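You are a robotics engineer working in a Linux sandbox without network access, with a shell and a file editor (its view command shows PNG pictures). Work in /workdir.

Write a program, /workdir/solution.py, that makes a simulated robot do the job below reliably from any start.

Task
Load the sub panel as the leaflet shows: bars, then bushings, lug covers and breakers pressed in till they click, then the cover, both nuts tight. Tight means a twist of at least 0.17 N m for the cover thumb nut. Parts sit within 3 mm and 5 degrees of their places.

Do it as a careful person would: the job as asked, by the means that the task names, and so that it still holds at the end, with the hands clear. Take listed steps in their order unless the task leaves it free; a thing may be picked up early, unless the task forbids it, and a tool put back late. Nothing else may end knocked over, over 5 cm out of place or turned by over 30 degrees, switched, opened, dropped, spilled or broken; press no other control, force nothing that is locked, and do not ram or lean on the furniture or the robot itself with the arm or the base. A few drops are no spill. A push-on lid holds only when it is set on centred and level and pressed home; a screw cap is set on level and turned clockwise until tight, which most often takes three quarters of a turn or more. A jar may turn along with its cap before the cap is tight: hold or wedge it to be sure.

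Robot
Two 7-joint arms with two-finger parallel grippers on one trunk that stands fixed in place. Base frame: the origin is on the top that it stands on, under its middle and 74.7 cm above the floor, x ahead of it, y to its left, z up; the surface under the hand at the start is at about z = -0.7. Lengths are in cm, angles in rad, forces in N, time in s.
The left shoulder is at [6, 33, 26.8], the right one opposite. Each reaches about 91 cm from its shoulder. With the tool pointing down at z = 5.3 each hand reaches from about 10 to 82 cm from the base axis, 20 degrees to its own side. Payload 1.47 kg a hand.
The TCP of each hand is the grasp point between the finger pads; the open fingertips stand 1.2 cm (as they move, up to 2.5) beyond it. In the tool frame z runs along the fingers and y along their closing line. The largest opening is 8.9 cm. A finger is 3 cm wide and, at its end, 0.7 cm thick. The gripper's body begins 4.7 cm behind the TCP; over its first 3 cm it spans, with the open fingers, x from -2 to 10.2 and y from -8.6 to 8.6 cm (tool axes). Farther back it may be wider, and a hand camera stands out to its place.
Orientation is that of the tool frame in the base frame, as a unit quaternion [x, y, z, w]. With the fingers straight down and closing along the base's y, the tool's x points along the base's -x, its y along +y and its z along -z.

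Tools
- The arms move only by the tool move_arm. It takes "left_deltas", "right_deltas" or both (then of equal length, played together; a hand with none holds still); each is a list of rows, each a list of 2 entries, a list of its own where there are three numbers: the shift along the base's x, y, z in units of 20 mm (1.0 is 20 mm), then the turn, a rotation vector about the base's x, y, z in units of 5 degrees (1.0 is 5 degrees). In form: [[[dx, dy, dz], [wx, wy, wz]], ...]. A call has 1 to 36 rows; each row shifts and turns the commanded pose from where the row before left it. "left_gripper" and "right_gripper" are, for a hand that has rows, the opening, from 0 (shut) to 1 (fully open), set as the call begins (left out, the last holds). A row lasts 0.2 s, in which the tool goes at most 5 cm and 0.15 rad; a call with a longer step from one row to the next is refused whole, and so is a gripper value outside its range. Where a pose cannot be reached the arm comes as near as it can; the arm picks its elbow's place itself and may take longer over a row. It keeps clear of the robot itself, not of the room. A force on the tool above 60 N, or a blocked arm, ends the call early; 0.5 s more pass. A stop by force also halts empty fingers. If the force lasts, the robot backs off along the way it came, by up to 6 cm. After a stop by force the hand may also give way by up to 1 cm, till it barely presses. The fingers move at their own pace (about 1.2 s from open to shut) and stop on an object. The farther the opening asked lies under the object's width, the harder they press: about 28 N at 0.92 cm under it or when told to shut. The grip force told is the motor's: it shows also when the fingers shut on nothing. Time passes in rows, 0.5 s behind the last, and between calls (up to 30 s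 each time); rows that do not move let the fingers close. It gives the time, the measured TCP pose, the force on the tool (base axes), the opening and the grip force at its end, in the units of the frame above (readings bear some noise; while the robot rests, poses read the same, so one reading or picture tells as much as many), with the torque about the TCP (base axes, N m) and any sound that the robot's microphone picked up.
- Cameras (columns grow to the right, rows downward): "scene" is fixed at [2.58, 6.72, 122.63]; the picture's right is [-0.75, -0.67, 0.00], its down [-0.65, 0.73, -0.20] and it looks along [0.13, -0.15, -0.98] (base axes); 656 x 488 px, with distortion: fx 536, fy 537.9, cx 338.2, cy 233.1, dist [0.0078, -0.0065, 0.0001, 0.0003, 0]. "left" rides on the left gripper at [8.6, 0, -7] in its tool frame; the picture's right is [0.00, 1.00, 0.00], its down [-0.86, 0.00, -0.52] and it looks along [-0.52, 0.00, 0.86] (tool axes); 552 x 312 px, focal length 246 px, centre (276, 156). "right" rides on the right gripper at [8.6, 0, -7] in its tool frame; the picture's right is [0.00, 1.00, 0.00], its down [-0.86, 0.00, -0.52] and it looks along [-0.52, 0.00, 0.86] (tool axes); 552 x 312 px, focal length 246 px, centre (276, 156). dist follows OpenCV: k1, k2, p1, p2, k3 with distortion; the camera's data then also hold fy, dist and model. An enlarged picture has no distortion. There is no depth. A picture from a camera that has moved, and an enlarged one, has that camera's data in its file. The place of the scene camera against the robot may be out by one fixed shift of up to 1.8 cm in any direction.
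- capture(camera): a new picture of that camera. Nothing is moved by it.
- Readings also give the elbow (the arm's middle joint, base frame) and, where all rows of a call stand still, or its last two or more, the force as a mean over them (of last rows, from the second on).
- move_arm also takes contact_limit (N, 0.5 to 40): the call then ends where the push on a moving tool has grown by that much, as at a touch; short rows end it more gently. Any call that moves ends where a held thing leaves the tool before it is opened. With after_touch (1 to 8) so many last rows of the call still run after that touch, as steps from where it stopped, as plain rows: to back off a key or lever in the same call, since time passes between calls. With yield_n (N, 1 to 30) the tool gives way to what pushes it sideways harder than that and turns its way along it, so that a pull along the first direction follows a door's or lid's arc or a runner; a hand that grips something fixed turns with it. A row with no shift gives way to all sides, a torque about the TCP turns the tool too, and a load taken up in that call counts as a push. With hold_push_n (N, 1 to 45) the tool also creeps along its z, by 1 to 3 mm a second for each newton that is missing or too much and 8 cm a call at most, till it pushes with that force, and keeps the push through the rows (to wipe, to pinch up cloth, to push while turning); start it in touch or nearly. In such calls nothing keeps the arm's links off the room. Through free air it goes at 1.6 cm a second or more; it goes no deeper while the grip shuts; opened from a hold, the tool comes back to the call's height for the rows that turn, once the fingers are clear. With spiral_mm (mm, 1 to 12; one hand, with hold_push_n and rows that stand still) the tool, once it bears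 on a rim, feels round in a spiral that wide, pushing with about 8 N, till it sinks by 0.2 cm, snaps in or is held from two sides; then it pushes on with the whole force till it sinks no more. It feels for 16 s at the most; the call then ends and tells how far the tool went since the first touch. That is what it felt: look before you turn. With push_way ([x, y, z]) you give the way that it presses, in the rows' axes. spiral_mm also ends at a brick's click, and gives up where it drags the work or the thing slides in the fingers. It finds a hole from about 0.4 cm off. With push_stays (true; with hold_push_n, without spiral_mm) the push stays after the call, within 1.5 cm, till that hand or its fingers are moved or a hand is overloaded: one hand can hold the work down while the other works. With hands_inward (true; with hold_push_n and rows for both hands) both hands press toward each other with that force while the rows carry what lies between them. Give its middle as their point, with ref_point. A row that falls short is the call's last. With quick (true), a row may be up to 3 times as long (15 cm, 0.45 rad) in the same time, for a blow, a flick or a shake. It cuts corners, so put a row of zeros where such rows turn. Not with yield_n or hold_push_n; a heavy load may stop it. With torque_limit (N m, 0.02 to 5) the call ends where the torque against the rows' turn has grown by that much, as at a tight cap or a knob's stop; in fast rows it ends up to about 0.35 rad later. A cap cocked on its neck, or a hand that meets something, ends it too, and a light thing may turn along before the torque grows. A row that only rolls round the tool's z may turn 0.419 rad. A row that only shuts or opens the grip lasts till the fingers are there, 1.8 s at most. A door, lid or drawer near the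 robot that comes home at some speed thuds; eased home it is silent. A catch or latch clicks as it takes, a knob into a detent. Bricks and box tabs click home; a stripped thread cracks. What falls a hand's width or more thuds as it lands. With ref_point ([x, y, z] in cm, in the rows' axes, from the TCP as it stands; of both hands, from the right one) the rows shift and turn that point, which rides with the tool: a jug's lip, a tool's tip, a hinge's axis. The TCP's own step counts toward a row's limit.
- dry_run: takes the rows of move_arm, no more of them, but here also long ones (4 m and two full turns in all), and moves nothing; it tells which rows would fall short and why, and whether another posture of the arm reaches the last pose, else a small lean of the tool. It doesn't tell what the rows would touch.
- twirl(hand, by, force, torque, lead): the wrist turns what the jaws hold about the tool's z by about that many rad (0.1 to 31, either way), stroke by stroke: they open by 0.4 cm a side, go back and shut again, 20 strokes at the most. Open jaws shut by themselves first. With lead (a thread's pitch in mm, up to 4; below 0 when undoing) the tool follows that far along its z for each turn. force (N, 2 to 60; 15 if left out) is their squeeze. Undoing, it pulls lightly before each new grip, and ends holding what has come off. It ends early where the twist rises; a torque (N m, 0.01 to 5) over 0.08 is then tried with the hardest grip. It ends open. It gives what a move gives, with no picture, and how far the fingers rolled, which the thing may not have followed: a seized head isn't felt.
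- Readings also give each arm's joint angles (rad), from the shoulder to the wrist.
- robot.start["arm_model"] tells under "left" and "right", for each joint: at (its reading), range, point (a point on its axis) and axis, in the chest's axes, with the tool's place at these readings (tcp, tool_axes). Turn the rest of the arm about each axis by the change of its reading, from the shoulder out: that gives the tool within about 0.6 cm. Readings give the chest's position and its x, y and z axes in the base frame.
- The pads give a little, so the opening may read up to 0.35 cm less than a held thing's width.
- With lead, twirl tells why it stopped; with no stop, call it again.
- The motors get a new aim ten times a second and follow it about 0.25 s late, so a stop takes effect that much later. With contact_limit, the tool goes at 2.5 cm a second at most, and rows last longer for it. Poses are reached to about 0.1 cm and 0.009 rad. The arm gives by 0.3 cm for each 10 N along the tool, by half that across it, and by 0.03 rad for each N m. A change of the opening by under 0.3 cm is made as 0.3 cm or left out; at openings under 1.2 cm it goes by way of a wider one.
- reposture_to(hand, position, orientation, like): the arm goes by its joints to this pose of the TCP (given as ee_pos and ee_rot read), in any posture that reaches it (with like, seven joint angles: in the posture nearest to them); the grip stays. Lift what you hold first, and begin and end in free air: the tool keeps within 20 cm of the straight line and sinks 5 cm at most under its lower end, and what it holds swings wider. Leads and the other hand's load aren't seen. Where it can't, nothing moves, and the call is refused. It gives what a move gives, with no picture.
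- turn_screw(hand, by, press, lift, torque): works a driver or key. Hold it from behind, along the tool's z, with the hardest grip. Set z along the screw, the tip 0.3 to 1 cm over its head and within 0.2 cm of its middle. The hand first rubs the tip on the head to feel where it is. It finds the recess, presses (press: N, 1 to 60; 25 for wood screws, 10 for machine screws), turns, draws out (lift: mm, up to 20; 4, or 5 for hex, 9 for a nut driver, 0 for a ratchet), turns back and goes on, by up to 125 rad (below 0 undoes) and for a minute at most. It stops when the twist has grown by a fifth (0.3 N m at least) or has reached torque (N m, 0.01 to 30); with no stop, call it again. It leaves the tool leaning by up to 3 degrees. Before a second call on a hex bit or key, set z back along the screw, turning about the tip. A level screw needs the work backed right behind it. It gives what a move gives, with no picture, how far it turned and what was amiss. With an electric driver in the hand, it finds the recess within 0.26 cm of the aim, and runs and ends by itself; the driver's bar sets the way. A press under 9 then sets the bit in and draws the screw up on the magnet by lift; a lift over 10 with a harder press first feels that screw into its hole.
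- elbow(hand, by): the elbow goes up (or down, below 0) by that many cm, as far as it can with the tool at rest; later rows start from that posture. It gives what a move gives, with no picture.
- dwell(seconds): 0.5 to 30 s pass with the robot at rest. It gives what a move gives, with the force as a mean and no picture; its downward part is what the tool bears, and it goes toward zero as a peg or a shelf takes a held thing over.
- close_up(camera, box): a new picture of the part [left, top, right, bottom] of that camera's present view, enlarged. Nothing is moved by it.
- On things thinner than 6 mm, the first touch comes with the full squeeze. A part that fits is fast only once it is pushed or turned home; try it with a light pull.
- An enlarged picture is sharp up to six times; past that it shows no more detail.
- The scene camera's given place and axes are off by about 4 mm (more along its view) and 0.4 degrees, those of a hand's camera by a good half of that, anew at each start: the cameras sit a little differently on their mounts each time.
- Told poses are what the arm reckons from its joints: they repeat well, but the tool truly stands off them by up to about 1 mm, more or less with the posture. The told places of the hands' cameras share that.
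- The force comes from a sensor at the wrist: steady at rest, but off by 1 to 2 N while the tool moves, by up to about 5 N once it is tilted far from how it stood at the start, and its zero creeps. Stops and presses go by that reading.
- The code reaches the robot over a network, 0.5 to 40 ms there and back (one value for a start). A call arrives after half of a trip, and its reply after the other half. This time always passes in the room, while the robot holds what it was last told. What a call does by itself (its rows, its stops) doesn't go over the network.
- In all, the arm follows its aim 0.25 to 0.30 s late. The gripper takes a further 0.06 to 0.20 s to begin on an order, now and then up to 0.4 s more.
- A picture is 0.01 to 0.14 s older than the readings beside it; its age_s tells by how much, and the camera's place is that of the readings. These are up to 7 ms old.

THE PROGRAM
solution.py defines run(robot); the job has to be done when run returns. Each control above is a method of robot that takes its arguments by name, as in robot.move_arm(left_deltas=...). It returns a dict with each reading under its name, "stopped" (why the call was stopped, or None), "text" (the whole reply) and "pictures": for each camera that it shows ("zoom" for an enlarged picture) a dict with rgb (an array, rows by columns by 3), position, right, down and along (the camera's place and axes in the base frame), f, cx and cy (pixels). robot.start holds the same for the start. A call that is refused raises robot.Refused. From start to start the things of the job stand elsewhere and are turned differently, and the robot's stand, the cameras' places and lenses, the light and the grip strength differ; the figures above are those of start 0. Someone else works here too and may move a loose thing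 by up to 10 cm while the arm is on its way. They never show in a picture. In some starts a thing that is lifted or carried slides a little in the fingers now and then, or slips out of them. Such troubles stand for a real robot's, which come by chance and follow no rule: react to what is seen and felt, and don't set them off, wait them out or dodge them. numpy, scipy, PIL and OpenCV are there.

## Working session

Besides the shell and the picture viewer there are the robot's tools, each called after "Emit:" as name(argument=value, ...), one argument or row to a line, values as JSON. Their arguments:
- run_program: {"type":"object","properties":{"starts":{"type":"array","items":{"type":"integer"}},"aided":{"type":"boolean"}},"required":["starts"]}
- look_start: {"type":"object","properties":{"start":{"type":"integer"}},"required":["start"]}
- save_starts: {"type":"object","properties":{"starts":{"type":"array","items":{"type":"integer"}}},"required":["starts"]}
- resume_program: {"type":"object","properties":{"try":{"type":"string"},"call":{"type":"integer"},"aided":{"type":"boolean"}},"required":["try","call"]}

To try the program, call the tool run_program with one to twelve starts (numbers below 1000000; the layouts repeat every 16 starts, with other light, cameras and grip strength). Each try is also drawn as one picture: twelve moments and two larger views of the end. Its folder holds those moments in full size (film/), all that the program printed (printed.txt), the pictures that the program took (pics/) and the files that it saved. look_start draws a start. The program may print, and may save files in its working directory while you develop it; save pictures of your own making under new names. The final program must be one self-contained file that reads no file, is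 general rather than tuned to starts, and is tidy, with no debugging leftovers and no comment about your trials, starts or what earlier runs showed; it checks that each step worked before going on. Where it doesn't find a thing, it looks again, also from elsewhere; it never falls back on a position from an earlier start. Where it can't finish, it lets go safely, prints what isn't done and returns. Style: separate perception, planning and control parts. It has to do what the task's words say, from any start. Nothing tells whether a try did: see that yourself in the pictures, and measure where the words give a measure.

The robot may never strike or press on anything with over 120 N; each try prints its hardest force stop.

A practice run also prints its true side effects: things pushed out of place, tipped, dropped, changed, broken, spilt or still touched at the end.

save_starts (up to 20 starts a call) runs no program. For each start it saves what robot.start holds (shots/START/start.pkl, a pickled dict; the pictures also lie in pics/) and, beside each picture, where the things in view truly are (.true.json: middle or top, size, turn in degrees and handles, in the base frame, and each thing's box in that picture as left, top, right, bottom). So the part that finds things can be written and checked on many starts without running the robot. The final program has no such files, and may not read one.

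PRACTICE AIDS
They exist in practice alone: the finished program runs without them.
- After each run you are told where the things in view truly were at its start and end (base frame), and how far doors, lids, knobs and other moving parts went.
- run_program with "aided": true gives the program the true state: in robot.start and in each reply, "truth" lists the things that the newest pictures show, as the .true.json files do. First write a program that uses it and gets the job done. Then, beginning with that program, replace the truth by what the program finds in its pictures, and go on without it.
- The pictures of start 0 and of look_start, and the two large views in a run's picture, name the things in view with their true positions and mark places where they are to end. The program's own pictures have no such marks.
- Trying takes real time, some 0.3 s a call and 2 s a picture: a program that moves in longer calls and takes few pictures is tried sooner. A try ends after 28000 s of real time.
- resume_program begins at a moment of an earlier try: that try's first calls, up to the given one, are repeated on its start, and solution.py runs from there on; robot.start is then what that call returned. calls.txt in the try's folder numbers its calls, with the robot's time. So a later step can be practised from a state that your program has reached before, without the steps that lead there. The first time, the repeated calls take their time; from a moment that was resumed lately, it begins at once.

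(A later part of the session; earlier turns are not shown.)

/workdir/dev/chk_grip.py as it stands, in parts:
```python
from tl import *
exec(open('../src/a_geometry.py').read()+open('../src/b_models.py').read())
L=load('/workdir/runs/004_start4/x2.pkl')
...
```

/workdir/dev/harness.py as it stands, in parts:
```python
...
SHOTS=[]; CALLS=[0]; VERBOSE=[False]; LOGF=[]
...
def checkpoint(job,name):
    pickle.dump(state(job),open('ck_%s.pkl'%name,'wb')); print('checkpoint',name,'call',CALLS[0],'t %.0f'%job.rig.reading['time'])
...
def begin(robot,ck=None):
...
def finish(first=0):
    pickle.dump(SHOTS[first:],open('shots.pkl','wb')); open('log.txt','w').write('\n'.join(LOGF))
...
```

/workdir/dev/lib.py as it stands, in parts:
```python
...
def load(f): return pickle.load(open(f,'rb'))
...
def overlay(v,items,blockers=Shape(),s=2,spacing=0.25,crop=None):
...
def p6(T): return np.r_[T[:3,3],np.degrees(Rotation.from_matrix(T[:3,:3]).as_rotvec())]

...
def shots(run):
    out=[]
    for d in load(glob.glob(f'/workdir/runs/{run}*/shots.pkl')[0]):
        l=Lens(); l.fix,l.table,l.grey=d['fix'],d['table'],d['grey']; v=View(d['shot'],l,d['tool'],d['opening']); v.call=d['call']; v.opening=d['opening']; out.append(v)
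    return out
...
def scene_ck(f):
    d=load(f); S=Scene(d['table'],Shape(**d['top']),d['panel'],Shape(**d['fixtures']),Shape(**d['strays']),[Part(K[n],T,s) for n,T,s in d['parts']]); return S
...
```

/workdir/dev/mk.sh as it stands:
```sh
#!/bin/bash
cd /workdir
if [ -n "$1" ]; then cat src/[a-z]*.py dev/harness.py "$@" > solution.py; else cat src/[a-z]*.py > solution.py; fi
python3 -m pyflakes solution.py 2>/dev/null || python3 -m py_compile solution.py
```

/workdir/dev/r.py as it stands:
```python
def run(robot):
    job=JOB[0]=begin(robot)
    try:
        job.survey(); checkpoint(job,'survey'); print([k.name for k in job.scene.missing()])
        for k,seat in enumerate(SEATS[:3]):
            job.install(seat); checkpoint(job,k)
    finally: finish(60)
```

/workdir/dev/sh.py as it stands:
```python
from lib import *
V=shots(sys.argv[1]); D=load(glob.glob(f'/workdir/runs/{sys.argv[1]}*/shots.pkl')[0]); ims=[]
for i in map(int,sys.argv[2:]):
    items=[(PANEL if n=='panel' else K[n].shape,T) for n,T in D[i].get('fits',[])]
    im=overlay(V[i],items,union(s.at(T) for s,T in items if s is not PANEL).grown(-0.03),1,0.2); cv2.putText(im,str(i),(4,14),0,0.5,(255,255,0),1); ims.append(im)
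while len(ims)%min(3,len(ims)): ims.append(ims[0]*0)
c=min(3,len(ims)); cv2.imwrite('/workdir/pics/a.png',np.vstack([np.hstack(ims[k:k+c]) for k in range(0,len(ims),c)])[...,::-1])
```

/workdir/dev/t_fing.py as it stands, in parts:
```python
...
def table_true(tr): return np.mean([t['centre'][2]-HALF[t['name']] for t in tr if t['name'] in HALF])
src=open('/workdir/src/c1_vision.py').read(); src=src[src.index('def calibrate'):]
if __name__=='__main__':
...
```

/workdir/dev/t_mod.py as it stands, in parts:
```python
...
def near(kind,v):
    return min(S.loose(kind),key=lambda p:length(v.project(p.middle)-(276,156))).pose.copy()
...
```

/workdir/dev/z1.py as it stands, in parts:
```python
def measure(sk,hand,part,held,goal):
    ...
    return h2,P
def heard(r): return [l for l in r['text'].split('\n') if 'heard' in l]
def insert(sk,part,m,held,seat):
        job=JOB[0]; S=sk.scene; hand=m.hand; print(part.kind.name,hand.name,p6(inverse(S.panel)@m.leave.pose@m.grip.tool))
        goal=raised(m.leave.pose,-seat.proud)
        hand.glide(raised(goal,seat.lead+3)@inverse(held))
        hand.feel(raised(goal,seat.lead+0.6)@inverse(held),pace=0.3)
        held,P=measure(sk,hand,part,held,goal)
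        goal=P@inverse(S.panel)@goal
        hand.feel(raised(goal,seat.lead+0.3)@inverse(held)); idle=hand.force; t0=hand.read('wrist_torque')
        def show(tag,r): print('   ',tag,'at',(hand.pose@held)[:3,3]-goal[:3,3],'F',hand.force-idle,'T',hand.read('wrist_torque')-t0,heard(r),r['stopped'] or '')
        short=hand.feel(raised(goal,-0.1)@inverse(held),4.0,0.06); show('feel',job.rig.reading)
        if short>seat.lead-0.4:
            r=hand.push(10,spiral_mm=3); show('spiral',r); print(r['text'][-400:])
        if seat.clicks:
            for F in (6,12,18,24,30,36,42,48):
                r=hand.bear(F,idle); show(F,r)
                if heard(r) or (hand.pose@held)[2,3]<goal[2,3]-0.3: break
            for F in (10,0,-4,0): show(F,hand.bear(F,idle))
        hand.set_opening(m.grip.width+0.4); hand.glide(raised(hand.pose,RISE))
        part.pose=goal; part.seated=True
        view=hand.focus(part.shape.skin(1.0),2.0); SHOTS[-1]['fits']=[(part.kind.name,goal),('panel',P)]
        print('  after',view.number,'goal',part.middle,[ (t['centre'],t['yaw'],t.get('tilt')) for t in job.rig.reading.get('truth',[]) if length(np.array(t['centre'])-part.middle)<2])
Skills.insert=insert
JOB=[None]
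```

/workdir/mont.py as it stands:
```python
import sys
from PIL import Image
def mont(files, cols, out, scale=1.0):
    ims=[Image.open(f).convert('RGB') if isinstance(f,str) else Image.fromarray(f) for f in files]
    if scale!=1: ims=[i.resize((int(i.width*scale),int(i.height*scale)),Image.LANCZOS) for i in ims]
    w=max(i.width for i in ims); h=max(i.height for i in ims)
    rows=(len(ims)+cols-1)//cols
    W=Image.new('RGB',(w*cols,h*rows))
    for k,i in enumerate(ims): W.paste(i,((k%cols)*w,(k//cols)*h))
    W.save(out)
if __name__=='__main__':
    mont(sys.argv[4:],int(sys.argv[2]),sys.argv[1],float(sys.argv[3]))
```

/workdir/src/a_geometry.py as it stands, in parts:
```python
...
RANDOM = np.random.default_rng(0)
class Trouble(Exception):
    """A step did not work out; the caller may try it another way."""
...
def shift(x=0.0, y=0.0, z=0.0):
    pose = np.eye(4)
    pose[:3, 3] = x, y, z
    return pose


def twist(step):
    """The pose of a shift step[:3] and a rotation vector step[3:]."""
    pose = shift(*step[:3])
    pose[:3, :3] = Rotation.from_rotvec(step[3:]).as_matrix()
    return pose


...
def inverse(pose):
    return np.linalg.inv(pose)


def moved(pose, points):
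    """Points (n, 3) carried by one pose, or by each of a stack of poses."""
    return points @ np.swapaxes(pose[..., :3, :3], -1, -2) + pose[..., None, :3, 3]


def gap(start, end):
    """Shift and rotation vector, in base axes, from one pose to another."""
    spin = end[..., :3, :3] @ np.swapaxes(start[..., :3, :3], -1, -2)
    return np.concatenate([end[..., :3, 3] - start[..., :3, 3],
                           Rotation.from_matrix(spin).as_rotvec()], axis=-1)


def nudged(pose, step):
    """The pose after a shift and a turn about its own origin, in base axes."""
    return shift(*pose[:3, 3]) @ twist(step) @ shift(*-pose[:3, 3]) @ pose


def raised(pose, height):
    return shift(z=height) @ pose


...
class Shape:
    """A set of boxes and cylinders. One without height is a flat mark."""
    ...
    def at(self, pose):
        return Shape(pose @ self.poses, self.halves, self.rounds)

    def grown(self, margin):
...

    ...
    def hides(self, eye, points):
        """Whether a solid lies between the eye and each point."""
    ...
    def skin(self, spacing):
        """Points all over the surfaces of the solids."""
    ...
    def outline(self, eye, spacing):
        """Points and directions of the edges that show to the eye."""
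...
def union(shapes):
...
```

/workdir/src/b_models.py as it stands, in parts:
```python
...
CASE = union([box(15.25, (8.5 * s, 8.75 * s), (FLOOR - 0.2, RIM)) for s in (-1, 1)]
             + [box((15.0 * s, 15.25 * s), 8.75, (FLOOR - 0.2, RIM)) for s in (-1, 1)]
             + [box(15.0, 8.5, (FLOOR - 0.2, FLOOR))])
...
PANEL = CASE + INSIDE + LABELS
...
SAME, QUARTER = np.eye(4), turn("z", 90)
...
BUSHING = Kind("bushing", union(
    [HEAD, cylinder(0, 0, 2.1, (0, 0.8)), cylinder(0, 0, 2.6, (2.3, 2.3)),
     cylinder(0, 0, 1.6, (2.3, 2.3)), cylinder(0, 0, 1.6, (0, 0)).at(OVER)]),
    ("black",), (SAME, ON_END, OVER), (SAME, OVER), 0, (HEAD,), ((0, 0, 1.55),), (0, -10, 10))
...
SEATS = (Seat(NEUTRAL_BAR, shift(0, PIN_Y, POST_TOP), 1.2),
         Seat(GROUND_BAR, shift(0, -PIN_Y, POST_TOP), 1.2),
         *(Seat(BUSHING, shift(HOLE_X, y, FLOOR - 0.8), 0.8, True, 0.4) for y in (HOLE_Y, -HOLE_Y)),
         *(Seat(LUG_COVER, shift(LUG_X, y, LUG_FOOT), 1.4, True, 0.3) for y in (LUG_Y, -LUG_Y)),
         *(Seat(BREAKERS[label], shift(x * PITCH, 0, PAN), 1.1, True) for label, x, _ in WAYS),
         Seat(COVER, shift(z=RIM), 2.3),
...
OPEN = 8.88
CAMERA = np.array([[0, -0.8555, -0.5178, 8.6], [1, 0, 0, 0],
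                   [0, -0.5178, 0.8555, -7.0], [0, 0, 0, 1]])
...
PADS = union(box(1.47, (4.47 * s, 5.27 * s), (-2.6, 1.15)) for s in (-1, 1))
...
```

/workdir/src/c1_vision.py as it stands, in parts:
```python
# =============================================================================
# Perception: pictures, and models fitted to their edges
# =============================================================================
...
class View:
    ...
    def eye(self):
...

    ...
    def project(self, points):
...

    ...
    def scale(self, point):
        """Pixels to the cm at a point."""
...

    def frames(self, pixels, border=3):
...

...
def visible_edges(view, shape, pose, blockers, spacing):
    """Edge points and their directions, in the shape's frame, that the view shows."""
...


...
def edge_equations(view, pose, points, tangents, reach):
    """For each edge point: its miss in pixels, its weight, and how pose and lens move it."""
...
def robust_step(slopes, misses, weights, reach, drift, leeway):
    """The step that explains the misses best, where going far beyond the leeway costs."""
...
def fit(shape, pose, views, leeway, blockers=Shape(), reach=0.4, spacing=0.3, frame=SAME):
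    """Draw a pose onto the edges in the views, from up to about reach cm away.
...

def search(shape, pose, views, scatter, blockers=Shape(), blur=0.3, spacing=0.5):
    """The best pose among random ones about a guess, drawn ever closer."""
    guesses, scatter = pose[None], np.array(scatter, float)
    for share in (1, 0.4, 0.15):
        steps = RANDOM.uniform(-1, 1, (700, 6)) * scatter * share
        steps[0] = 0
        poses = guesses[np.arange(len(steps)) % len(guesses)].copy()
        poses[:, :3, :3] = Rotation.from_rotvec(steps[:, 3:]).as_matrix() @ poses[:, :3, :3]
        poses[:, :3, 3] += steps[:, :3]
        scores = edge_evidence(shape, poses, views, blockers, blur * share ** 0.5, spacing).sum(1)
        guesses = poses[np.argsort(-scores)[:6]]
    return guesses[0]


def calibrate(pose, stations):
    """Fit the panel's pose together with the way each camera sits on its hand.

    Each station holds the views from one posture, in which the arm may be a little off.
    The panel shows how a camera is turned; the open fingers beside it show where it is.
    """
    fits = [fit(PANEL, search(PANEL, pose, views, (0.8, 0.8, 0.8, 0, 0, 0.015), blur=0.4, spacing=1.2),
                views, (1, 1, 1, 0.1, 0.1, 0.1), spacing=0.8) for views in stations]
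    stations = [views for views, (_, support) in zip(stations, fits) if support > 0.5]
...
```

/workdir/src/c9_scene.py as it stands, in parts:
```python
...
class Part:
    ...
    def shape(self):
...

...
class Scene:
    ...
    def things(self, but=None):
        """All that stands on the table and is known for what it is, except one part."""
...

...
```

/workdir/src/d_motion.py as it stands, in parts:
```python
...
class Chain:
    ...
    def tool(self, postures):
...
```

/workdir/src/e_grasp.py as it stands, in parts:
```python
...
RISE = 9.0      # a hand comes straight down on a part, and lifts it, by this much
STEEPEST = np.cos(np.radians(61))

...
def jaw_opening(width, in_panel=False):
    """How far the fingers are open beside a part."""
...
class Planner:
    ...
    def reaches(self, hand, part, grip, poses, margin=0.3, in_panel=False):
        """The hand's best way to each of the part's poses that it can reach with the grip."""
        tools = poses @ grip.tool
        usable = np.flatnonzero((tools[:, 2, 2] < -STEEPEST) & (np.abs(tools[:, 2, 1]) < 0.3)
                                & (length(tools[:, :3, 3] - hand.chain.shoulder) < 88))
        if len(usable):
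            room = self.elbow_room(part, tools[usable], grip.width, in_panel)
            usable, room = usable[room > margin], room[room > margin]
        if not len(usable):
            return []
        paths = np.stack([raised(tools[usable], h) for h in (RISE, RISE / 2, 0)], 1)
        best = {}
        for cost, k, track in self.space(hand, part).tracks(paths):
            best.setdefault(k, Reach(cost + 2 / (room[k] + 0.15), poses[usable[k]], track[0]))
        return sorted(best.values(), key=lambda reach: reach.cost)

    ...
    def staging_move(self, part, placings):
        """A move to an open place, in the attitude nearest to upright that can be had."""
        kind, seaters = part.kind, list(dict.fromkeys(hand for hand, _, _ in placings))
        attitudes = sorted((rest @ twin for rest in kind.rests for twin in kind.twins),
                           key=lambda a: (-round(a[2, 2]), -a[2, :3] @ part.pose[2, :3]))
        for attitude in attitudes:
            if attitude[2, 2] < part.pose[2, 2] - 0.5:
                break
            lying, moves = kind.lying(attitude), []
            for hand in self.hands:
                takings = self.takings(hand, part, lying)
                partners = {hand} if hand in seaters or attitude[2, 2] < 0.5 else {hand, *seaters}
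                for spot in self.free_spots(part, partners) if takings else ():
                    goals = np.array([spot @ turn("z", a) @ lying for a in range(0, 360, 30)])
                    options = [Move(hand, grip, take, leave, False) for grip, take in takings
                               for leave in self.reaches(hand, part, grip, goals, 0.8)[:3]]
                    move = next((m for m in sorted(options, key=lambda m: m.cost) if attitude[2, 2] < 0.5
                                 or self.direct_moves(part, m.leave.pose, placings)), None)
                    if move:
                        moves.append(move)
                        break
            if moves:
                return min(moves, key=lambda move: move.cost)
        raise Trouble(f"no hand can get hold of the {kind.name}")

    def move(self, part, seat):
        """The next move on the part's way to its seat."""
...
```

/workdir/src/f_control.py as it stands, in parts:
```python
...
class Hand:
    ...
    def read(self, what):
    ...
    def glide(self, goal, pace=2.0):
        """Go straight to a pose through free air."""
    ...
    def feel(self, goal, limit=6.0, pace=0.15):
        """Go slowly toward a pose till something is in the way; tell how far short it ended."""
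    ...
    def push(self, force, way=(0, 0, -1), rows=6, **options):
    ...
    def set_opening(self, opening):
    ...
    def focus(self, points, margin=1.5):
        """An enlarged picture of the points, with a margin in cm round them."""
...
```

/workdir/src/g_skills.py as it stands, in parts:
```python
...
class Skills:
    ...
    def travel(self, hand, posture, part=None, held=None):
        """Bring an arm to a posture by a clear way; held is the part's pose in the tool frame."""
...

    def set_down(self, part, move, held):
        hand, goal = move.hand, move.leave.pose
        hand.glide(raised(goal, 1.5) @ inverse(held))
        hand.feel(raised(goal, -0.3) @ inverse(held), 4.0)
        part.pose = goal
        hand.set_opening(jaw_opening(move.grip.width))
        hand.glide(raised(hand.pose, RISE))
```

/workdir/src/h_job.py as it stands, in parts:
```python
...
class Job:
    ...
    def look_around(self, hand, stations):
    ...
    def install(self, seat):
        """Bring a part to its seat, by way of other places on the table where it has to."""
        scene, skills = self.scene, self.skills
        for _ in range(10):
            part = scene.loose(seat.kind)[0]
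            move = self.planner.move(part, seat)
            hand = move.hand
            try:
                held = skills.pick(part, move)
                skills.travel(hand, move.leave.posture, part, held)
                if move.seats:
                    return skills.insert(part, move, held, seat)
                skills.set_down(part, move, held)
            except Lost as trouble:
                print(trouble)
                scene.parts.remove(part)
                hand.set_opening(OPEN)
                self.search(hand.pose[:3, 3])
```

```bash
cd /workdir; python3 - <<'E'
p='src/c1_vision.py'; s=open(p).read()
a=s.index('def calibrate')
s=s[:a]+'''def pad_edges(view):
    """The edges of the open fingers' pads that the view shows, in the tool's frame."""
    points, tangents = PADS.outline(moved(inverse(view.tool), view.eye[None])[0], 0.6)
    seen = view.frames(view.project(moved(view.tool, points))) & (points[:, 2] > -2.4)
    return points[seen], tangents[seen]


def calibrate(pose, stations):
    """Fit the panel's pose together with the way each camera sits on its hand.

    Each station holds the views from one posture, in which the arm may be a little off.
    The panel shows how a camera is turned; the open fingers beside it show where it is.
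    """
    fits = [fit(PANEL, search(PANEL, pose, views, (0.8, 0.8, 0.8, 0, 0, 0.015), blur=0.4, spacing=1.2),
                views, (1, 1, 1, 0.1, 0.1, 0.1), spacing=0.8) for views in stations]
    stations = [views for views, (_, support) in zip(stations, fits) if support > 0.5]
    if len(stations) < 4:
        raise Trouble("the panel does not show clearly")
    offsets = np.array([gap(pose, seen)[:3] for seen, support in fits if support > 0.5])
    lenses = list(dict.fromkeys(views[0].lens for views in stations))
    leeway = np.array([9, 9, 9, 0, 0, 1] + [0.3, 0.3, 0.3, 0.01, 0.01, 0.01] * len(lenses)
                      + [0.05] * offsets.size)

    def equations(view, owner, edges, reach, station=None):
        misses, clear, by_pose, by_lens = edge_equations(
            view, owner, *edges, max(1.5, reach * view.scale(owner[:3, 3])))
        slopes = ([by_pose * (station is not None)] + [by_lens * (k is view.lens) for k in lenses]
                  + [by_pose[:, :3] * (k == station) for k in range(len(stations))])
        return np.hstack(slopes), misses, clear

    for stage, reach in enumerate((0.3, 0.25, 0.4, 0.3, 0.2, 0.15, 0.1, 0.1)):
        rows = []
        for station, views in enumerate(stations):
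            seen = shift(*offsets[station]) @ pose
            for view in views:
                edges, pads = visible_edges(view, PANEL, seen, Shape(), 0.6), pad_edges(view)
                if len(edges[0]) > 3:
                    rows.append(equations(view, seen, edges, reach, station))
                if len(pads[0]) > 3 and stage > 1:
                    rows.append(equations(view, view.tool, pads, reach))
        drift = np.concatenate([np.zeros(6), *(gap(SAME, k.fix) for k in lenses), *offsets])
        step = robust_step(*map(np.concatenate, zip(*rows)), 25 * reach, drift, leeway)
        pose, offsets = nudged(pose, step[:6]), offsets + step[-offsets.size:].reshape(-1, 3)
        for lens, change in zip(lenses, step[6:-offsets.size].reshape(-1, 6)):
            lens.fix = lens.fix @ twist(change)
    return pose


'''
open(p,'w').write(s)
p='src/h_job.py'; s=open(p).read()
s=s.replace('''        for hand in self.hands:
            views += self.look_around(hand, [moved(panel, np.array([(x, y, 38), (0, 0, 4)]))
                                             for x, y in ((-18, 0), (0, 10), (18, 0), (0, -10))])
        scene.panel = calibrate(panel, views)
''','''        stations = [self.look_around(hand, [moved(panel, np.array([(x, y, 38), (0, 0, 4)]))])
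                    for hand in self.hands for x, y in ((-18, 0), (0, 10), (18, 0), (0, -10))]
        scene.panel = calibrate(panel, [station for station in stations if station])
        views = sum(stations, views)
''')
open(p,'w').write(s)
p='src/e_grasp.py'; s=open(p).read()
s=s.replace('''        if len(usable):
            room = self.elbow_room''','''        if in_panel:
            case = CASE.at(self.scene.panel)
            usable = usable[[not case.hides((tools[k] @ CAMERA)[:3, 3], poses[k, None, :3, 3] + 0.5 * UP)[0]
                             for k in usable]]
        if len(usable):
            room = self.elbow_room''')
s=s.replace("STEEPEST = ","UP = np.array([0.0, 0.0, 1.0])\nSTEEPEST = ")
open(p,'w').write(s)
p='dev/z1.py'; s=open(p).read()
s=s.replace('''        short=hand.feel(raised(goal,-0.1)''','''        if MAP and part.kind in MAP:
            n,d,depth=MAP[part.kind]; Z=np.zeros((2*n+1,2*n+1)); ax=S.panel[:3,:3]
            for i in range(-n,n+1):
                for j in range(-n,n+1):
                    g=shift(*ax@(i*d,j*d,0))@goal
                    hand.glide(raised(g,seat.lead+0.2)@inverse(held)); Z[j+n,i+n]=depth+hand.feel(raised(g,depth)@inverse(held),2.0,0.05)
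                    hand.glide(raised(hand.pose,seat.lead+0.2-Z[j+n,i+n]))
            print('map (rows v, cols u)'); print(Z)
            w=np.maximum(0,np.max(Z)-Z-0.15)**2+1e-9; c=np.array(ndimage.center_of_mass(w))[::-1]-n; print('centre',c*d)
            measure(sk,hand,part,held,goal)
            goal=shift(*ax@(*c*d,0))@goal; hand.glide(raised(goal,seat.lead+0.2)@inverse(held))
        short=hand.feel(raised(goal,-0.1)''').replace('''            r=hand.push(10,spiral_mm=3); show('spiral',r); print(r['text'][-400:])
''','''            r=hand.push(10,spiral_mm=3); show('spiral',r)
''').replace("JOB=[None]","JOB=[None]; MAP={}").replace("r['stopped'] or '')","(r['stopped'] or '')[30:70])")
open(p,'w').write(s)
E
sed -i 's/    job=JOB\[0\]=begin(robot)/    job=JOB[0]=begin(robot); MAP[BUSHING]=(2,0.1,0.2)/; s/finish(60)/finish(72)/' dev/r.py; dev/mk.sh dev/z1.py dev/r.py
```

```text
(no output)
```

Emit:
run_program(
  starts=[16],
  aided=true,
)

```text
start 16: the program ran to its end; ended at 293 s after 254 calls; force stops 1, the hardest at 60 N; side effects: none; picture: runs/023_start16/film.png
truly, at the start (base frame, cm): silver neutral bar middle [40.3, -51.8, 0.1], turned -90.0 degrees; copper ground bar middle [44.2, -18.8, 0.1], turned -120.0 degrees; gray panel cover middle [46.5, 40.3, 2.0], turned 97.0 degrees; black double breaker middle [17.4, -26.0, 1.8], turned -105.0 degrees; black single breaker middle [34.5, -36.9, 0.6], turned 126.0 degrees; gray double breaker middle [43.7, 1.6, 1.8], turned -25.0 degrees; white single breaker middle [32.6, -49.4, 0.6], turned 158.0 degrees; black single breaker middle [56.9, -32.6, 0.6], turned -87.0 degrees; black cable bushing middle [15.5, 16.5, 0.5], turned -164.0 degrees; yellow lug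 cover middle [26.6, 14.6, 0.4], turned -109.0 degrees; cover thumb nut middle [34.6, 14.2, 0.1], turned -70.0 degrees; black cable bushing middle [15.1, -5.7, 0.5], turned -180.0 degrees; yellow lug cover middle [39.8, 16.9, 0.4], turned 157.0 degrees; cover thumb nut middle [25.5, 20.1, 0.1], turned -80.0 degrees; leaflet middle [63.5, -1.4, 12.6], turned -90.0 degrees
truly, at the end (base frame, cm): copper ground bar middle [22.2, -2.8, 4.6], turned -90.0 degrees; gray panel cover middle [46.5, 40.3, 2.0], turned 97.0 degrees; black double breaker middle [17.4, -26.0, 1.8], turned -105.0 degrees; gray single breaker middle [11.5, -45.5, 0.6], turned 102.0 degrees; black single breaker middle [34.5, -36.9, 0.6], turned 126.0 degrees; gray double breaker middle [43.7, 1.6, 1.8], turned -25.0 degrees; white single breaker middle [32.6, -49.4, 0.6], turned 158.0 degrees; black single breaker middle [56.9, -32.6, 0.6], turned -87.0 degrees; cover thumb nut middle [34.6, 14.2, 0.1], turned -70.0 degrees; black cable bushing middle [31.5, -15.2, 2.3], turned -67.0 degrees; yellow lug cover middle [39.8, 16.9, 0.4], turned 157.0 degrees; leaflet middle [63.5, -1.4, 12.6], turned -90.0 degrees
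checkpoint survey call 101 t 68
[]
neutral bar right [  0.     6.3    7.69   0.   180.     0.  ]
  inhand [ 0.02 -0.03 -0.    0.   -0.08] 0.87 free [ 0.   -0.03  0.03 -0.22 -0.08] 0.89 panel [0.01 0.08] 0.62 shot 74
    feel at [-0.05  0.01  0.02] F [0.  0.5 2.2] T [0.07 0.01 0.  ] [] 
  after 75 goal [34.84 -2.93  4.68] [([34.8, -2.9, 4.6], -90.0, 0)]
checkpoint 0 call 121 t 129
ground bar right [  0.    -6.3    7.69   0.   180.     0.  ]
  inhand [ 0.05 -0.03 -0.   -0.   -0.2 ] 0.86 free [ 0.05 -0.03  0.01  0.03 -0.2 ] 0.86 panel [0.02 0.05] 0.63 shot 78
    feel at [-0.01  0.02  0.03] F [-0.3 -0.4  1.8] T [ 0.12 -0.02 -0.01] [] : the force on the tool changed by as mu
  after 79 goal [22.22 -2.88  4.68] [([22.2, -2.8, 4.6], -90.0, 0)]
checkpoint 1 call 140 t 157
bushing left [ 12.6    3.     5.72   0.   180.     0.  ]
  inhand [ 0.02  0.01 -0.   -0.    0.  ] 0.15 free [ 0.9  -0.01 -0.6   6.26  0.  ] 0.24 panel [ 0.27 -0.01] 0.58 shot 82
map (rows v, cols u)
[[1.16 1.13 1.08 1.06 1.03]
 [1.16 1.12 1.08 1.03 1.03]
 [1.15 1.1  1.06 1.03 1.02]
 [1.15 1.11 1.09 1.03 1.03]
 [1.15 1.1  1.08 1.05 1.04]]
centre [0. 0.]
  inhand [ 0.1  -0.04 -0.    0.   -0.  ] 0.22 free [ 0.62 -0.09 -0.28  5.24  0.  ] 0.26 panel [0.21 0.02] 0.63 shot 83
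    feel at [ 0.06 -0.05  1.03] F [0.4 0.1 0.6] T [ 0.03  0.07 -0.01] [] the force on the tool changed by as much
    spiral at [ 0.16 -0.05  0.83] F [-4.7  0.6  7.3] T [0.13 0.19 0.05] [] 
    6 at [ 0.17 -0.05  0.83] F [-4.1 -0.1  7. ] T [0.13 0.17 0.03] [] 
    12 at [ 0.16 -0.05  0.83] F [-3.1 -0.1  8.1] T [0.12 0.12 0.02] [] 
    18 at [ 0.15 -0.21  0.71] F [-3.5  0.2 10.9] T [0.13 0.17 0.06] [] 
    24 at [ 0.14 -0.36  0.58] F [-3.  -1.3 12.8] T [0.06 0.15 0.03] [] 
    30 at [ 0.1  -0.5   0.42] F [-4.3 -0.8 17.8] T [0.06 0.21 0.04] [] 
    36 at [ 0.05 -0.66  0.22] F [-6.3  0.6 23.9] T [0.15 0.12 0.1 ] [] 
    42 at [ 0.06 -0.68 -0.14] F [-5.5  0.5 25.9] T [0.2  0.06 0.04] [] 
    48 at [ 0.16 -0.73 -0.69] F [-3.6  1.1 30.4] T [0.32 0.41 0.11] [] 
    10 at [ 0.13 -0.64 -0.67] F [0.3 0.4 0.3] T [0.08 0.05 0.  ] [] the force on the tool passed its limit a
    0 at [ 0.14 -0.68 -0.67] F [ 0.3  0.6 -0.5] T [0.06 0.06 0.  ] [] 
    -4 at [ 0.14 -0.7  -0.57] F [ 0.2  0.4 -0.6] T [0.1  0.04 0.  ] [] 
    0 at [ 0.14 -0.68 -0.58] F [ 0.3  0.4 -0.6] T [0.09 0.06 0.  ] [] 
  after 84 goal [ 31.41 -15.26   1.78] [([31.5, -15.2, 2.3], -67.0, 39)]
checkpoint 2 call 254 t 293
```

```bash
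cd /workdir; cut -c1-200 runs/023_start16/printed.txt | head -24
```

```text
checkpoint survey call 101 t 68
[]
neutral bar right [  0.     6.3    7.69   0.   180.     0.  ]
  inhand [ 0.02 -0.03 -0.    0.   -0.08] 0.87 free [ 0.   -0.03  0.03 -0.22 -0.08] 0.89 panel [0.01 0.08] 0.62 shot 74
    feel at [-0.05  0.01  0.02] F [0.  0.5 2.2] T [0.07 0.01 0.  ] [] 
  after 75 goal [34.84 -2.93  4.68] [([34.8, -2.9, 4.6], -90.0, 0)]
checkpoint 0 call 121 t 129
ground bar right [  0.    -6.3    7.69   0.   180.     0.  ]
  inhand [ 0.05 -0.03 -0.   -0.   -0.2 ] 0.86 free [ 0.05 -0.03  0.01  0.03 -0.2 ] 0.86 panel [0.02 0.05] 0.63 shot 78
    feel at [-0.01  0.02  0.03] F [-0.3 -0.4  1.8] T [ 0.12 -0.02 -0.01] [] : the force on the tool changed by as mu
  after 79 goal [22.22 -2.88  4.68] [([22.2, -2.8, 4.6], -90.0, 0)]
checkpoint 1 call 140 t 157
bushing left [ 12.6    3.     5.72   0.   180.     0.  ]
  inhand [ 0.02  0.01 -0.   -0.    0.  ] 0.15 free [ 0.9  -0.01 -0.6   6.26  0.  ] 0.24 panel [ 0.27 -0.01] 0.58 shot 82
map (rows v, cols u)
[[1.16 1.13 1.08 1.06 1.03]
 [1.16 1.12 1.08 1.03 1.03]
 [1.15 1.1  1.06 1.03 1.02]
 [1.15 1.11 1.09 1.03 1.03]
 [1.15 1.1  1.08 1.05 1.04]]
centre [0. 0.]
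  inhand [ 0.1  -0.04 -0.    0.   -0.  ] 0.22 free [ 0.62 -0.09 -0.28  5.24  0.  ] 0.26 panel [0.21 0.02] 0.63 shot 83
    feel at [ 0.06 -0.05  1.03] F [0.4 0.1 0.6] T [ 0.03  0.07 -0.01] [] the force on the tool changed by as much
    spiral at [ 0.16 -0.05  0.83] F [-4.7  0.6  7.3] T [0.13 0.19 0.05] [] 
```

```bash
cd /workdir; python3 dev/sh.py 023 8 9 10 11 12 12
```

```text
(no output)
```

View /workdir/pics/a.png

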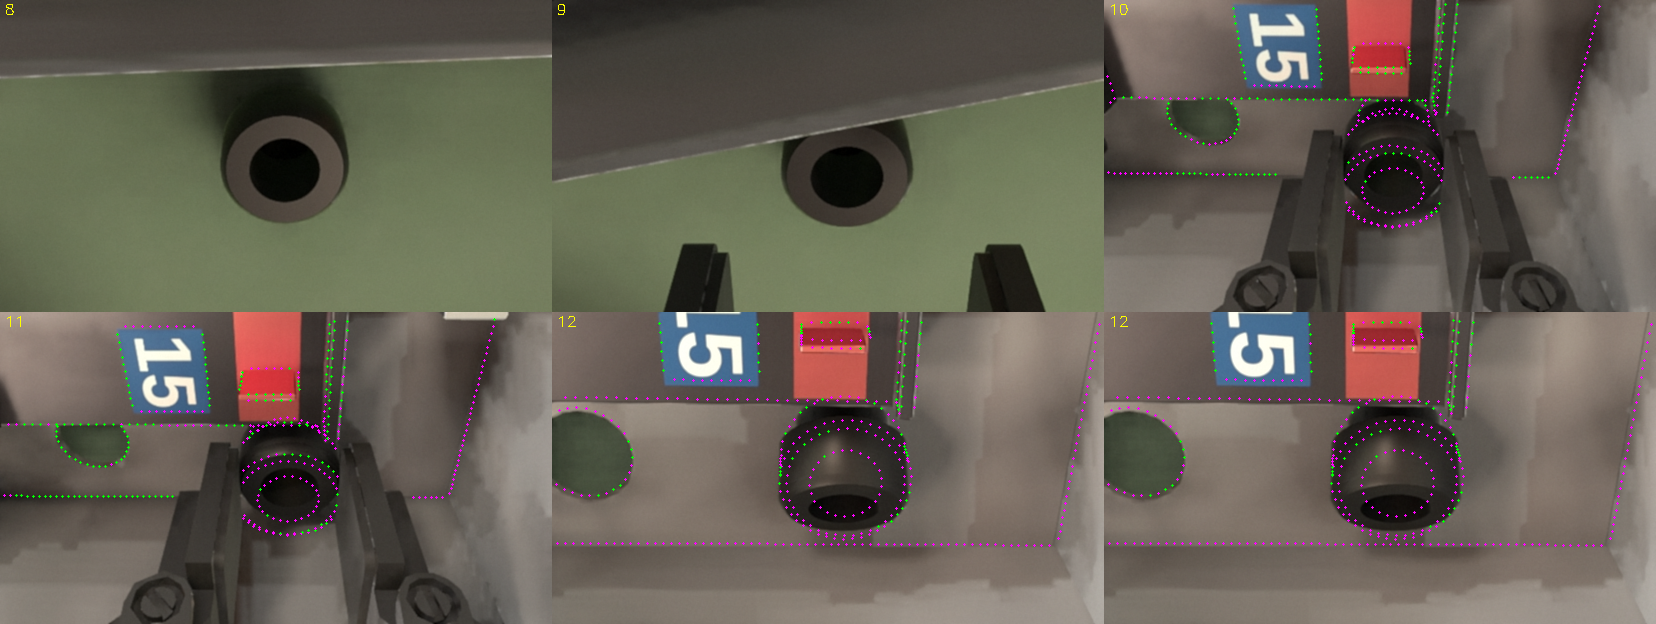

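```bash
cd /workdir; cat > dev/lg.py <<'E'
import sys,re,glob
t=open(glob.glob(f'/workdir/runs/{sys.argv[1]}*/log.txt')[0]).read(); h=sys.argv[2]; a,b=int(sys.argv[3]),int(sys.argv[4])
for blk in re.split(r'\n(?=\d+ [a-z_]+ \{)',t):
    n=int(blk.split()[0])
    if a<=n<=b:
        g=lambda k:(re.search(h+'_'+k+r': (.*)',blk) or [0,''])[1].replace(' ','')
        head=blk.split('\n')[0]; head=re.sub(r"'(position|like|orientation|box)': \[.*?\],? ?",'',head).replace("'",'')
        print(head[:60],g('ee_pos'),'F',g('wrist_force'),'T',g('wrist_torque'),g('opening'),g('grip_force'),*[l[:90] for l in blk.split('\n') if 'heard' in l or l.startswith('stopped')])
E
python3 dev/lg.py 023 left 146 162; python3 - <<'E'
import sys
sys.path.insert(0,'/workdir/dev')
from lib import *
V=shots('023'); cv2.imwrite('/workdir/pics/a.png',np.hstack([cv2.resize(np.uint8(255*(V[i].rgb[70:260,190:390]/255)**0.55),None,fx=3.5,fy=3.5,interpolation=cv2.INTER_CUBIC) for i in (10,11)])[...,::-1])
E
```

```text
146 reposture_to {hand: left, } [39.84,12.66,20.34] F [-0.1,0.1,0.4] T [-0.02,0.0,0.0] 3.88 0.0
147 reposture_to {hand: left, } [15.17,-5.7,12.6] F [0.1,-0.2,0.4] T [0.0,0.01,0.02] 3.88 0.1
148 close_up {camera: left, }  F  T   
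149 move_arm {} [14.98,-5.55,8.18] F [0.1,0.2,0.7] T [-0.05,0.01,0.01] 3.88 0.1
150 close_up {camera: left, }  F  T   
151 move_arm {} [14.97,-5.46,5.73] F [-0.3,0.2,0.1] T [-0.04,-0.03,0.0] 3.88 0.0
152 move_arm {contact_limit: 6.0} [14.96,-5.55,3.21] F [0.1,0.0,0.6] T [-0.01,0.02,0.01] 3.88 0.1
153 move_arm {left_gripper: 0.19144144144144143} [14.96,-5.56,3.21] F [0.1,0.2,0.6] T [-0.05,0.01,0.0] 2.85 28.2
154 move_arm {} [14.93,-5.55,12.19] F [0.0,0.1,0.2] T [-0.03,0.01,0.0] 2.8 28.0
155 reposture_to {hand: left, } [27.0,-13.42,25.06] F [-0.2,-0.1,0.2] T [0.0,-0.02,-0.01] 2.8 28.2
156 reposture_to {hand: left, } [31.46,-15.49,14.06] F [0.1,0.0,0.3] T [-0.01,0.01,0.0] 2.8 28.7
157 move_arm {} [31.51,-15.52,8.51] F [0.0,-0.2,0.5] T [0.03,0.0,0.0] 2.8 27.5
158 move_arm {contact_limit: 6.0} [31.39,-15.54,6.16] F [-0.5,0.1,0.2] T [-0.02,-0.06,0.01] 2.8 27.7
159 close_up {camera: left, }  F  T   
160 move_arm {contact_limit: 6.0} [31.43,-15.33,5.84] F [-0.2,-0.6,0.7] T [-0.07,-0.04,0.0] 2.8 28.0
161 move_arm {} [31.22,-15.11,5.9] F [-0.3,-1.1,3.8] T [0.01,-0.01,0.01] 2.8 28.0
162 move_arm {contact_limit: 2.0} [31.21,-15.05,5.88] F [-0.2,0.1,1.2] T [0.01,0.01,0.0] 2.8 28.1 stopped in row 4 (left hand): the force on the tool changed by as much as was asked; the c
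```

View /workdir/pics/a.png

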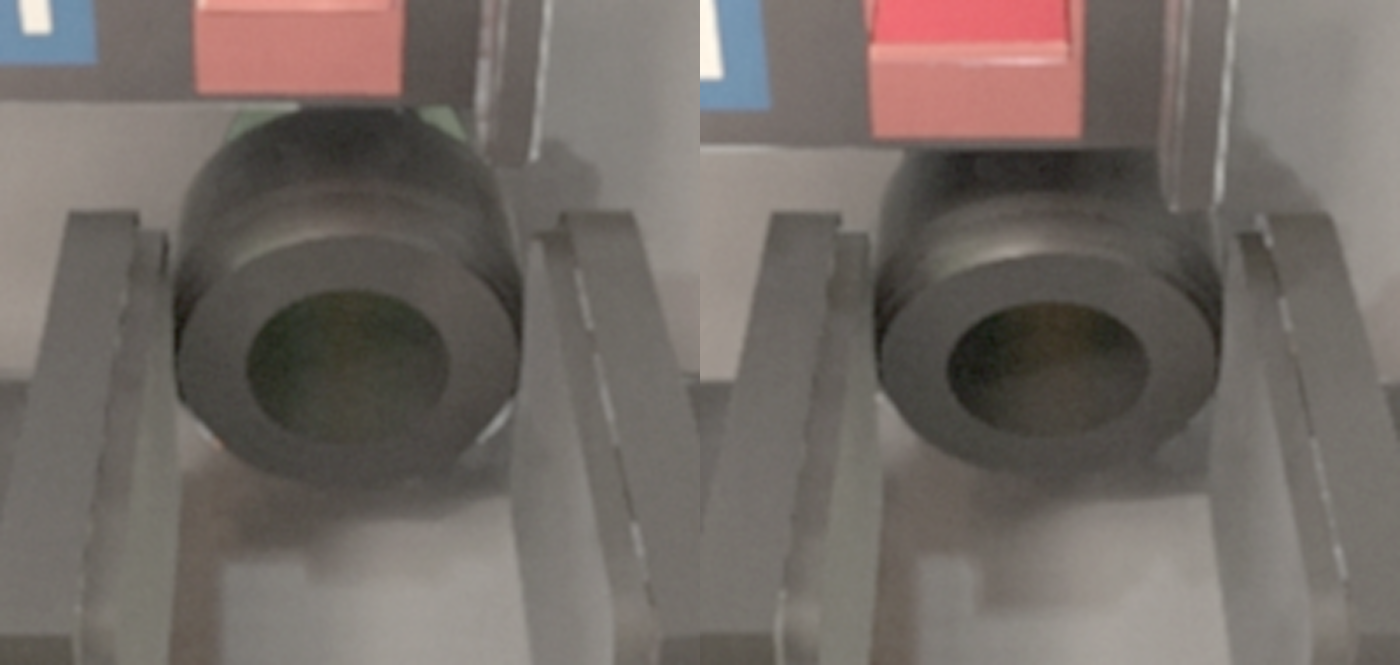

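```bash
cd /workdir; cat > /tmp/t.py <<'E'
import sys
sys.path.insert(0,'/workdir/dev')
from lib import *
V=shots('023'); D=load('/workdir/runs/023_start16/shots.pkl'); S=scene_ck('/workdir/runs/023_start16/ck_survey.pkl'); print(p6(S.panel),p6(V[10].lens.fix),p6(V[2].lens.fix))
ims=[]
for i in (10,11):
    v=V[i]; f=D[i]['fits'][0][1]; bl=S.things().near(f[:3,3],20)
    g=search(BUSHING.shape,f,[v],(0.1,0.6,0.6,0.2,0,0),bl,blur=0.15,spacing=0.2)
    g,s=fit(BUSHING.shape,g,[v],(1,1,1,0,.3,0),bl,0.15,0.15,v.tool); h=inverse(v.tool)@g; h0=inverse(v.tool)@f
    print(i,p6(h0),p6(h),s,np.degrees(np.arctan2(h[0,2],-h[2,2])))
    ims.append(overlay(v,[(BUSHING.shape,g)],bl,3,0.15)[200:800,560:1180])
for i in (2,6,8,9,10,11,12):
    v=V[i]; bl=BUSHING.shape.at(D[i]['fits'][0][1]) if 'fits' in D[i] else Shape()
    Q=search(PANEL,S.panel,[v],(.3,.3,.3,0,0,0),bl,blur=0.15); Q,s=fit(PANEL,Q,[v],(1,1,1,0,0,0),bl,0.15,0.25); print(i,gap(S.panel,Q)[:3],round(s,2),v.tool[:3,3],v.tool[:3,0])
cv2.imwrite('/workdir/pics/a.png',np.uint8(255*(np.hstack(ims)/255)**0.6)[...,::-1])
E
python3 /tmp/t.py
```

```text
[ 28.468  -2.918  -0.616  -0.     -0.    -90.19 ] [-0.312 -0.132 -0.253 -0.039 -0.205 -0.122] [-0.363  0.069 -0.173 -0.042  0.073 -0.097]
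10 [   0.02     0.009    4.036    0.134 -179.954    0.717] [   0.099    0.024    4.587    0.122 -179.525    0.714] 0.5745698809623718 -0.4728422336661791
11 [   0.119   -0.028    4.035    0.134 -179.954    0.717] [   0.314    0.018    4.535    0.122 -173.328    0.637] 0.6189096570014954 -6.6708975292754555
2 [ 0.068 -0.01  -0.034] 0.6 [34.75 -2.99  8.86] [0.006 1.    0.001]
6 [0.052 0.039 0.045] 0.56 [22.21 -2.87  8.96] [ 0.006  1.    -0.004]
8 [-0.242 -0.308 -0.947] 0.87 [15.17 -5.7  12.6 ] [ 0.999 -0.042  0.004]
9 [-0.697  0.049 -1.624] 0.71 [14.98 -5.55  8.18] [ 0.978 -0.209 -0.004]
10 [-0.063  0.127 -0.162] 0.64 [ 31.39 -15.54   6.16] [0.    1.    0.003]
11 [-0.018  0.119 -0.106] 0.65 [ 31.56 -15.47   5.76] [ 0.007  1.    -0.007]
12 [-0.039  0.12  -0.14 ] 0.83 [ 31.33 -15.82  13.11] [-0.026  0.999 -0.029]
```

View /workdir/pics/a.png

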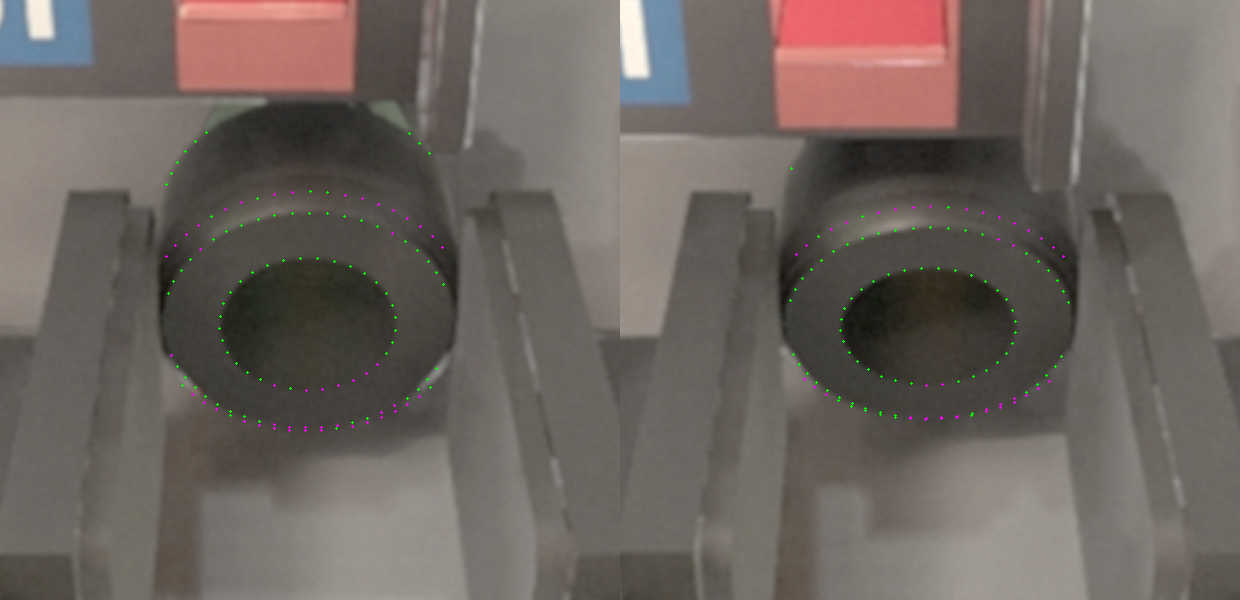

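```bash
cd /workdir; python3 - <<'E'
p='src/c1_vision.py'; s=open(p).read()
s=s.replace('''def search(shape, pose, views, scatter, blockers=Shape(), blur=0.3, spacing=0.5):
    """The best pose among random ones about a guess, drawn ever closer."""
    guesses, scatter = pose[None], np.array(scatter, float)
    for share in (1, 0.4, 0.15):
        steps = RANDOM.uniform(-1, 1, (700, 6)) * scatter * share
''','''def search(shape, pose, views, scatter, blockers=Shape(), blur=0.3, spacing=0.5, frame=SAME):
    """The best pose among random ones about a guess, drawn ever closer."""
    guesses, axes = pose[None], np.kron(np.eye(2), frame[:3, :3])
    for share in (1, 0.4, 0.15):
        steps = (RANDOM.uniform(-share, share, (700, 6)) * scatter) @ axes.T
''')
open(p,'w').write(s)
p='src/a_geometry.py'; s=open(p).read()
s=s.replace('''# =============================================================================
# Geometry''','''class Misfit(Trouble):
    """The part is still in the fingers, but cannot go into its seat as it is held."""


# =============================================================================
# Geometry''')
open(p,'w').write(s)
p='src/c2_table.py'; s=open(p).read()
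s+='''def find_in_hand(kind, pose, view, blockers):
    """The pose of a held part, which may have slid and turned between the pads, and its support."""
    slew = 0.02 * (kind.folds in (1, 2))
    guesses = (pose, search(kind.shape, pose, [view], (0.6, 0.1, 0.9, 0, 0.25, 0), blockers,
                            0.15, 0.2, view.tool))
    fits = [fit(kind.shape, guess, [view], (1, 1, 1, 0, 0.3, slew), blockers, 0.2, 0.15, view.tool)
            for guess in guesses]
    return max(fits, key=lambda f: f[1])


'''
open(p,'w').write(s)
p='src/g_skills.py'; s=open(p).read()
a=s.index('    def set_down')
s=s[:a]+'''    def set_down(self, hand, part, held, reach):
        self.travel(hand, reach.posture, part, held)
        hand.glide(raised(reach.pose, 2.0) @ inverse(held))
        hand.feel(raised(reach.pose, -0.5) @ inverse(held), 4.0)
        part.pose = reach.pose
        hand.set_opening(jaw_opening(hand.opening))
        hand.glide(raised(hand.pose, RISE))

    def measure(self, hand, part, held, goal):
        """How the part sits in the fingers and where its seat is, from one picture of both."""
        scene, shape, pose = self.scene, part.kind.shape, hand.pose @ held
        view = hand.focus(np.concatenate([shape.at(p).skin(1.0) for p in (pose, goal)]), 2.5)
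        pose, support = find_in_hand(part.kind, pose, view, scene.things(part).near(pose[:3, 3], 20))
        loaded = PANEL + union(p.shape for p in scene.parts if p.seated).at(inverse(scene.panel))
        panel, clear = fit(loaded, scene.panel, [view], (0.2, 0.2, 0.2, 0, 0, 0),
                           shape.at(pose).grown(0.15), 0.3, 0.25)
        NOTE(hand,part,held,pose,support,panel,clear,view)
        if support < 0.3:
            raise Misfit(f"the {part.kind.name} does not show in the fingers as it should")
        return inverse(hand.pose) @ pose, (panel @ inverse(scene.panel) @ goal if clear > 0.3 else goal)


'''
open(p,'w').write(s)
p='src/h_job.py'; s=open(p).read()
a=s.index("                skills.travel(hand, move.leave")
s=s[:a]+'''                if move.seats:
                    skills.travel(hand, move.leave.posture, part, held)
                    return skills.insert(part, move, held, seat)
                skills.set_down(hand, part, held, move.leave)
            except Misfit as trouble:
                print(trouble)
                hand.glide(raised(hand.pose, RISE))
                skills.set_down(hand, part, held, move.take)
            except Lost as trouble:
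                print(trouble)
                scene.parts.remove(part)
                hand.set_opening(OPEN)
                self.search(hand.pose[:3, 3])


'''
open(p,'w').write(s)
p='dev/z1.py'; s=open(p).read()
a=s.index('def heard')
s='''def NOTE(hand,part,held,pose,support,panel,clear,view):
    S=JOB[0].scene; h=inverse(hand.pose)@pose
    print('  inhand',np.r_[h[:3,3]-held[:3,3],np.degrees(gap(held,h)[4:])],round(support,2),'panel',gap(S.panel,panel)[:3]@hand.pose[:3,:3],round(clear,2),'shot',view.number)
    SHOTS[-1]['fits']=[(part.kind.name,pose),('panel',panel)]
'''+s[a:]
s=s.replace('''seat.lead+0.6)@inverse(held),pace=0.3)
        held,P=measure(sk,hand,part,held,goal)
        goal=P@inverse(S.panel)@goal
''','''seat.lead+1.0)@inverse(held),pace=0.3)
        g0=goal; h0=held; held,goal=sk.measure(hand,part,held,goal); P=goal@inverse(g0)@S.panel
        if held[2,3]-h0[2,3]>0.3: raise Misfit('slid')
''').replace("            measure(sk,hand,part,held,goal)\n","            sk.measure(hand,part,held,g0)\n")
s=s.replace('''            r=hand.push(10,spiral_mm=3); show('spiral',r)
''','''            raise Misfit('missed')
''').replace("for F in (10,0,-4,0)","for F in (10,0,-4,0)").replace('0.3: break\n','0.2: break\n')
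open(p,'w').write(s)
E
cp runs/023_start16/ck_1.pkl data/ck16_bars.pkl
cat > dev/r.py <<'E'
def run(robot):
    job=JOB[0]=begin(robot,'/workdir/data/ck16_bars.pkl'); MAP[BUSHING]=(2,0.1,0.35)
    try:
        for k,seat in list(enumerate(SEATS))[2:3]:
            job.install(seat); checkpoint(job,k)
    finally: finish()
E
dev/mk.sh dev/z1.py dev/r.py
```

```text
(no output)
```

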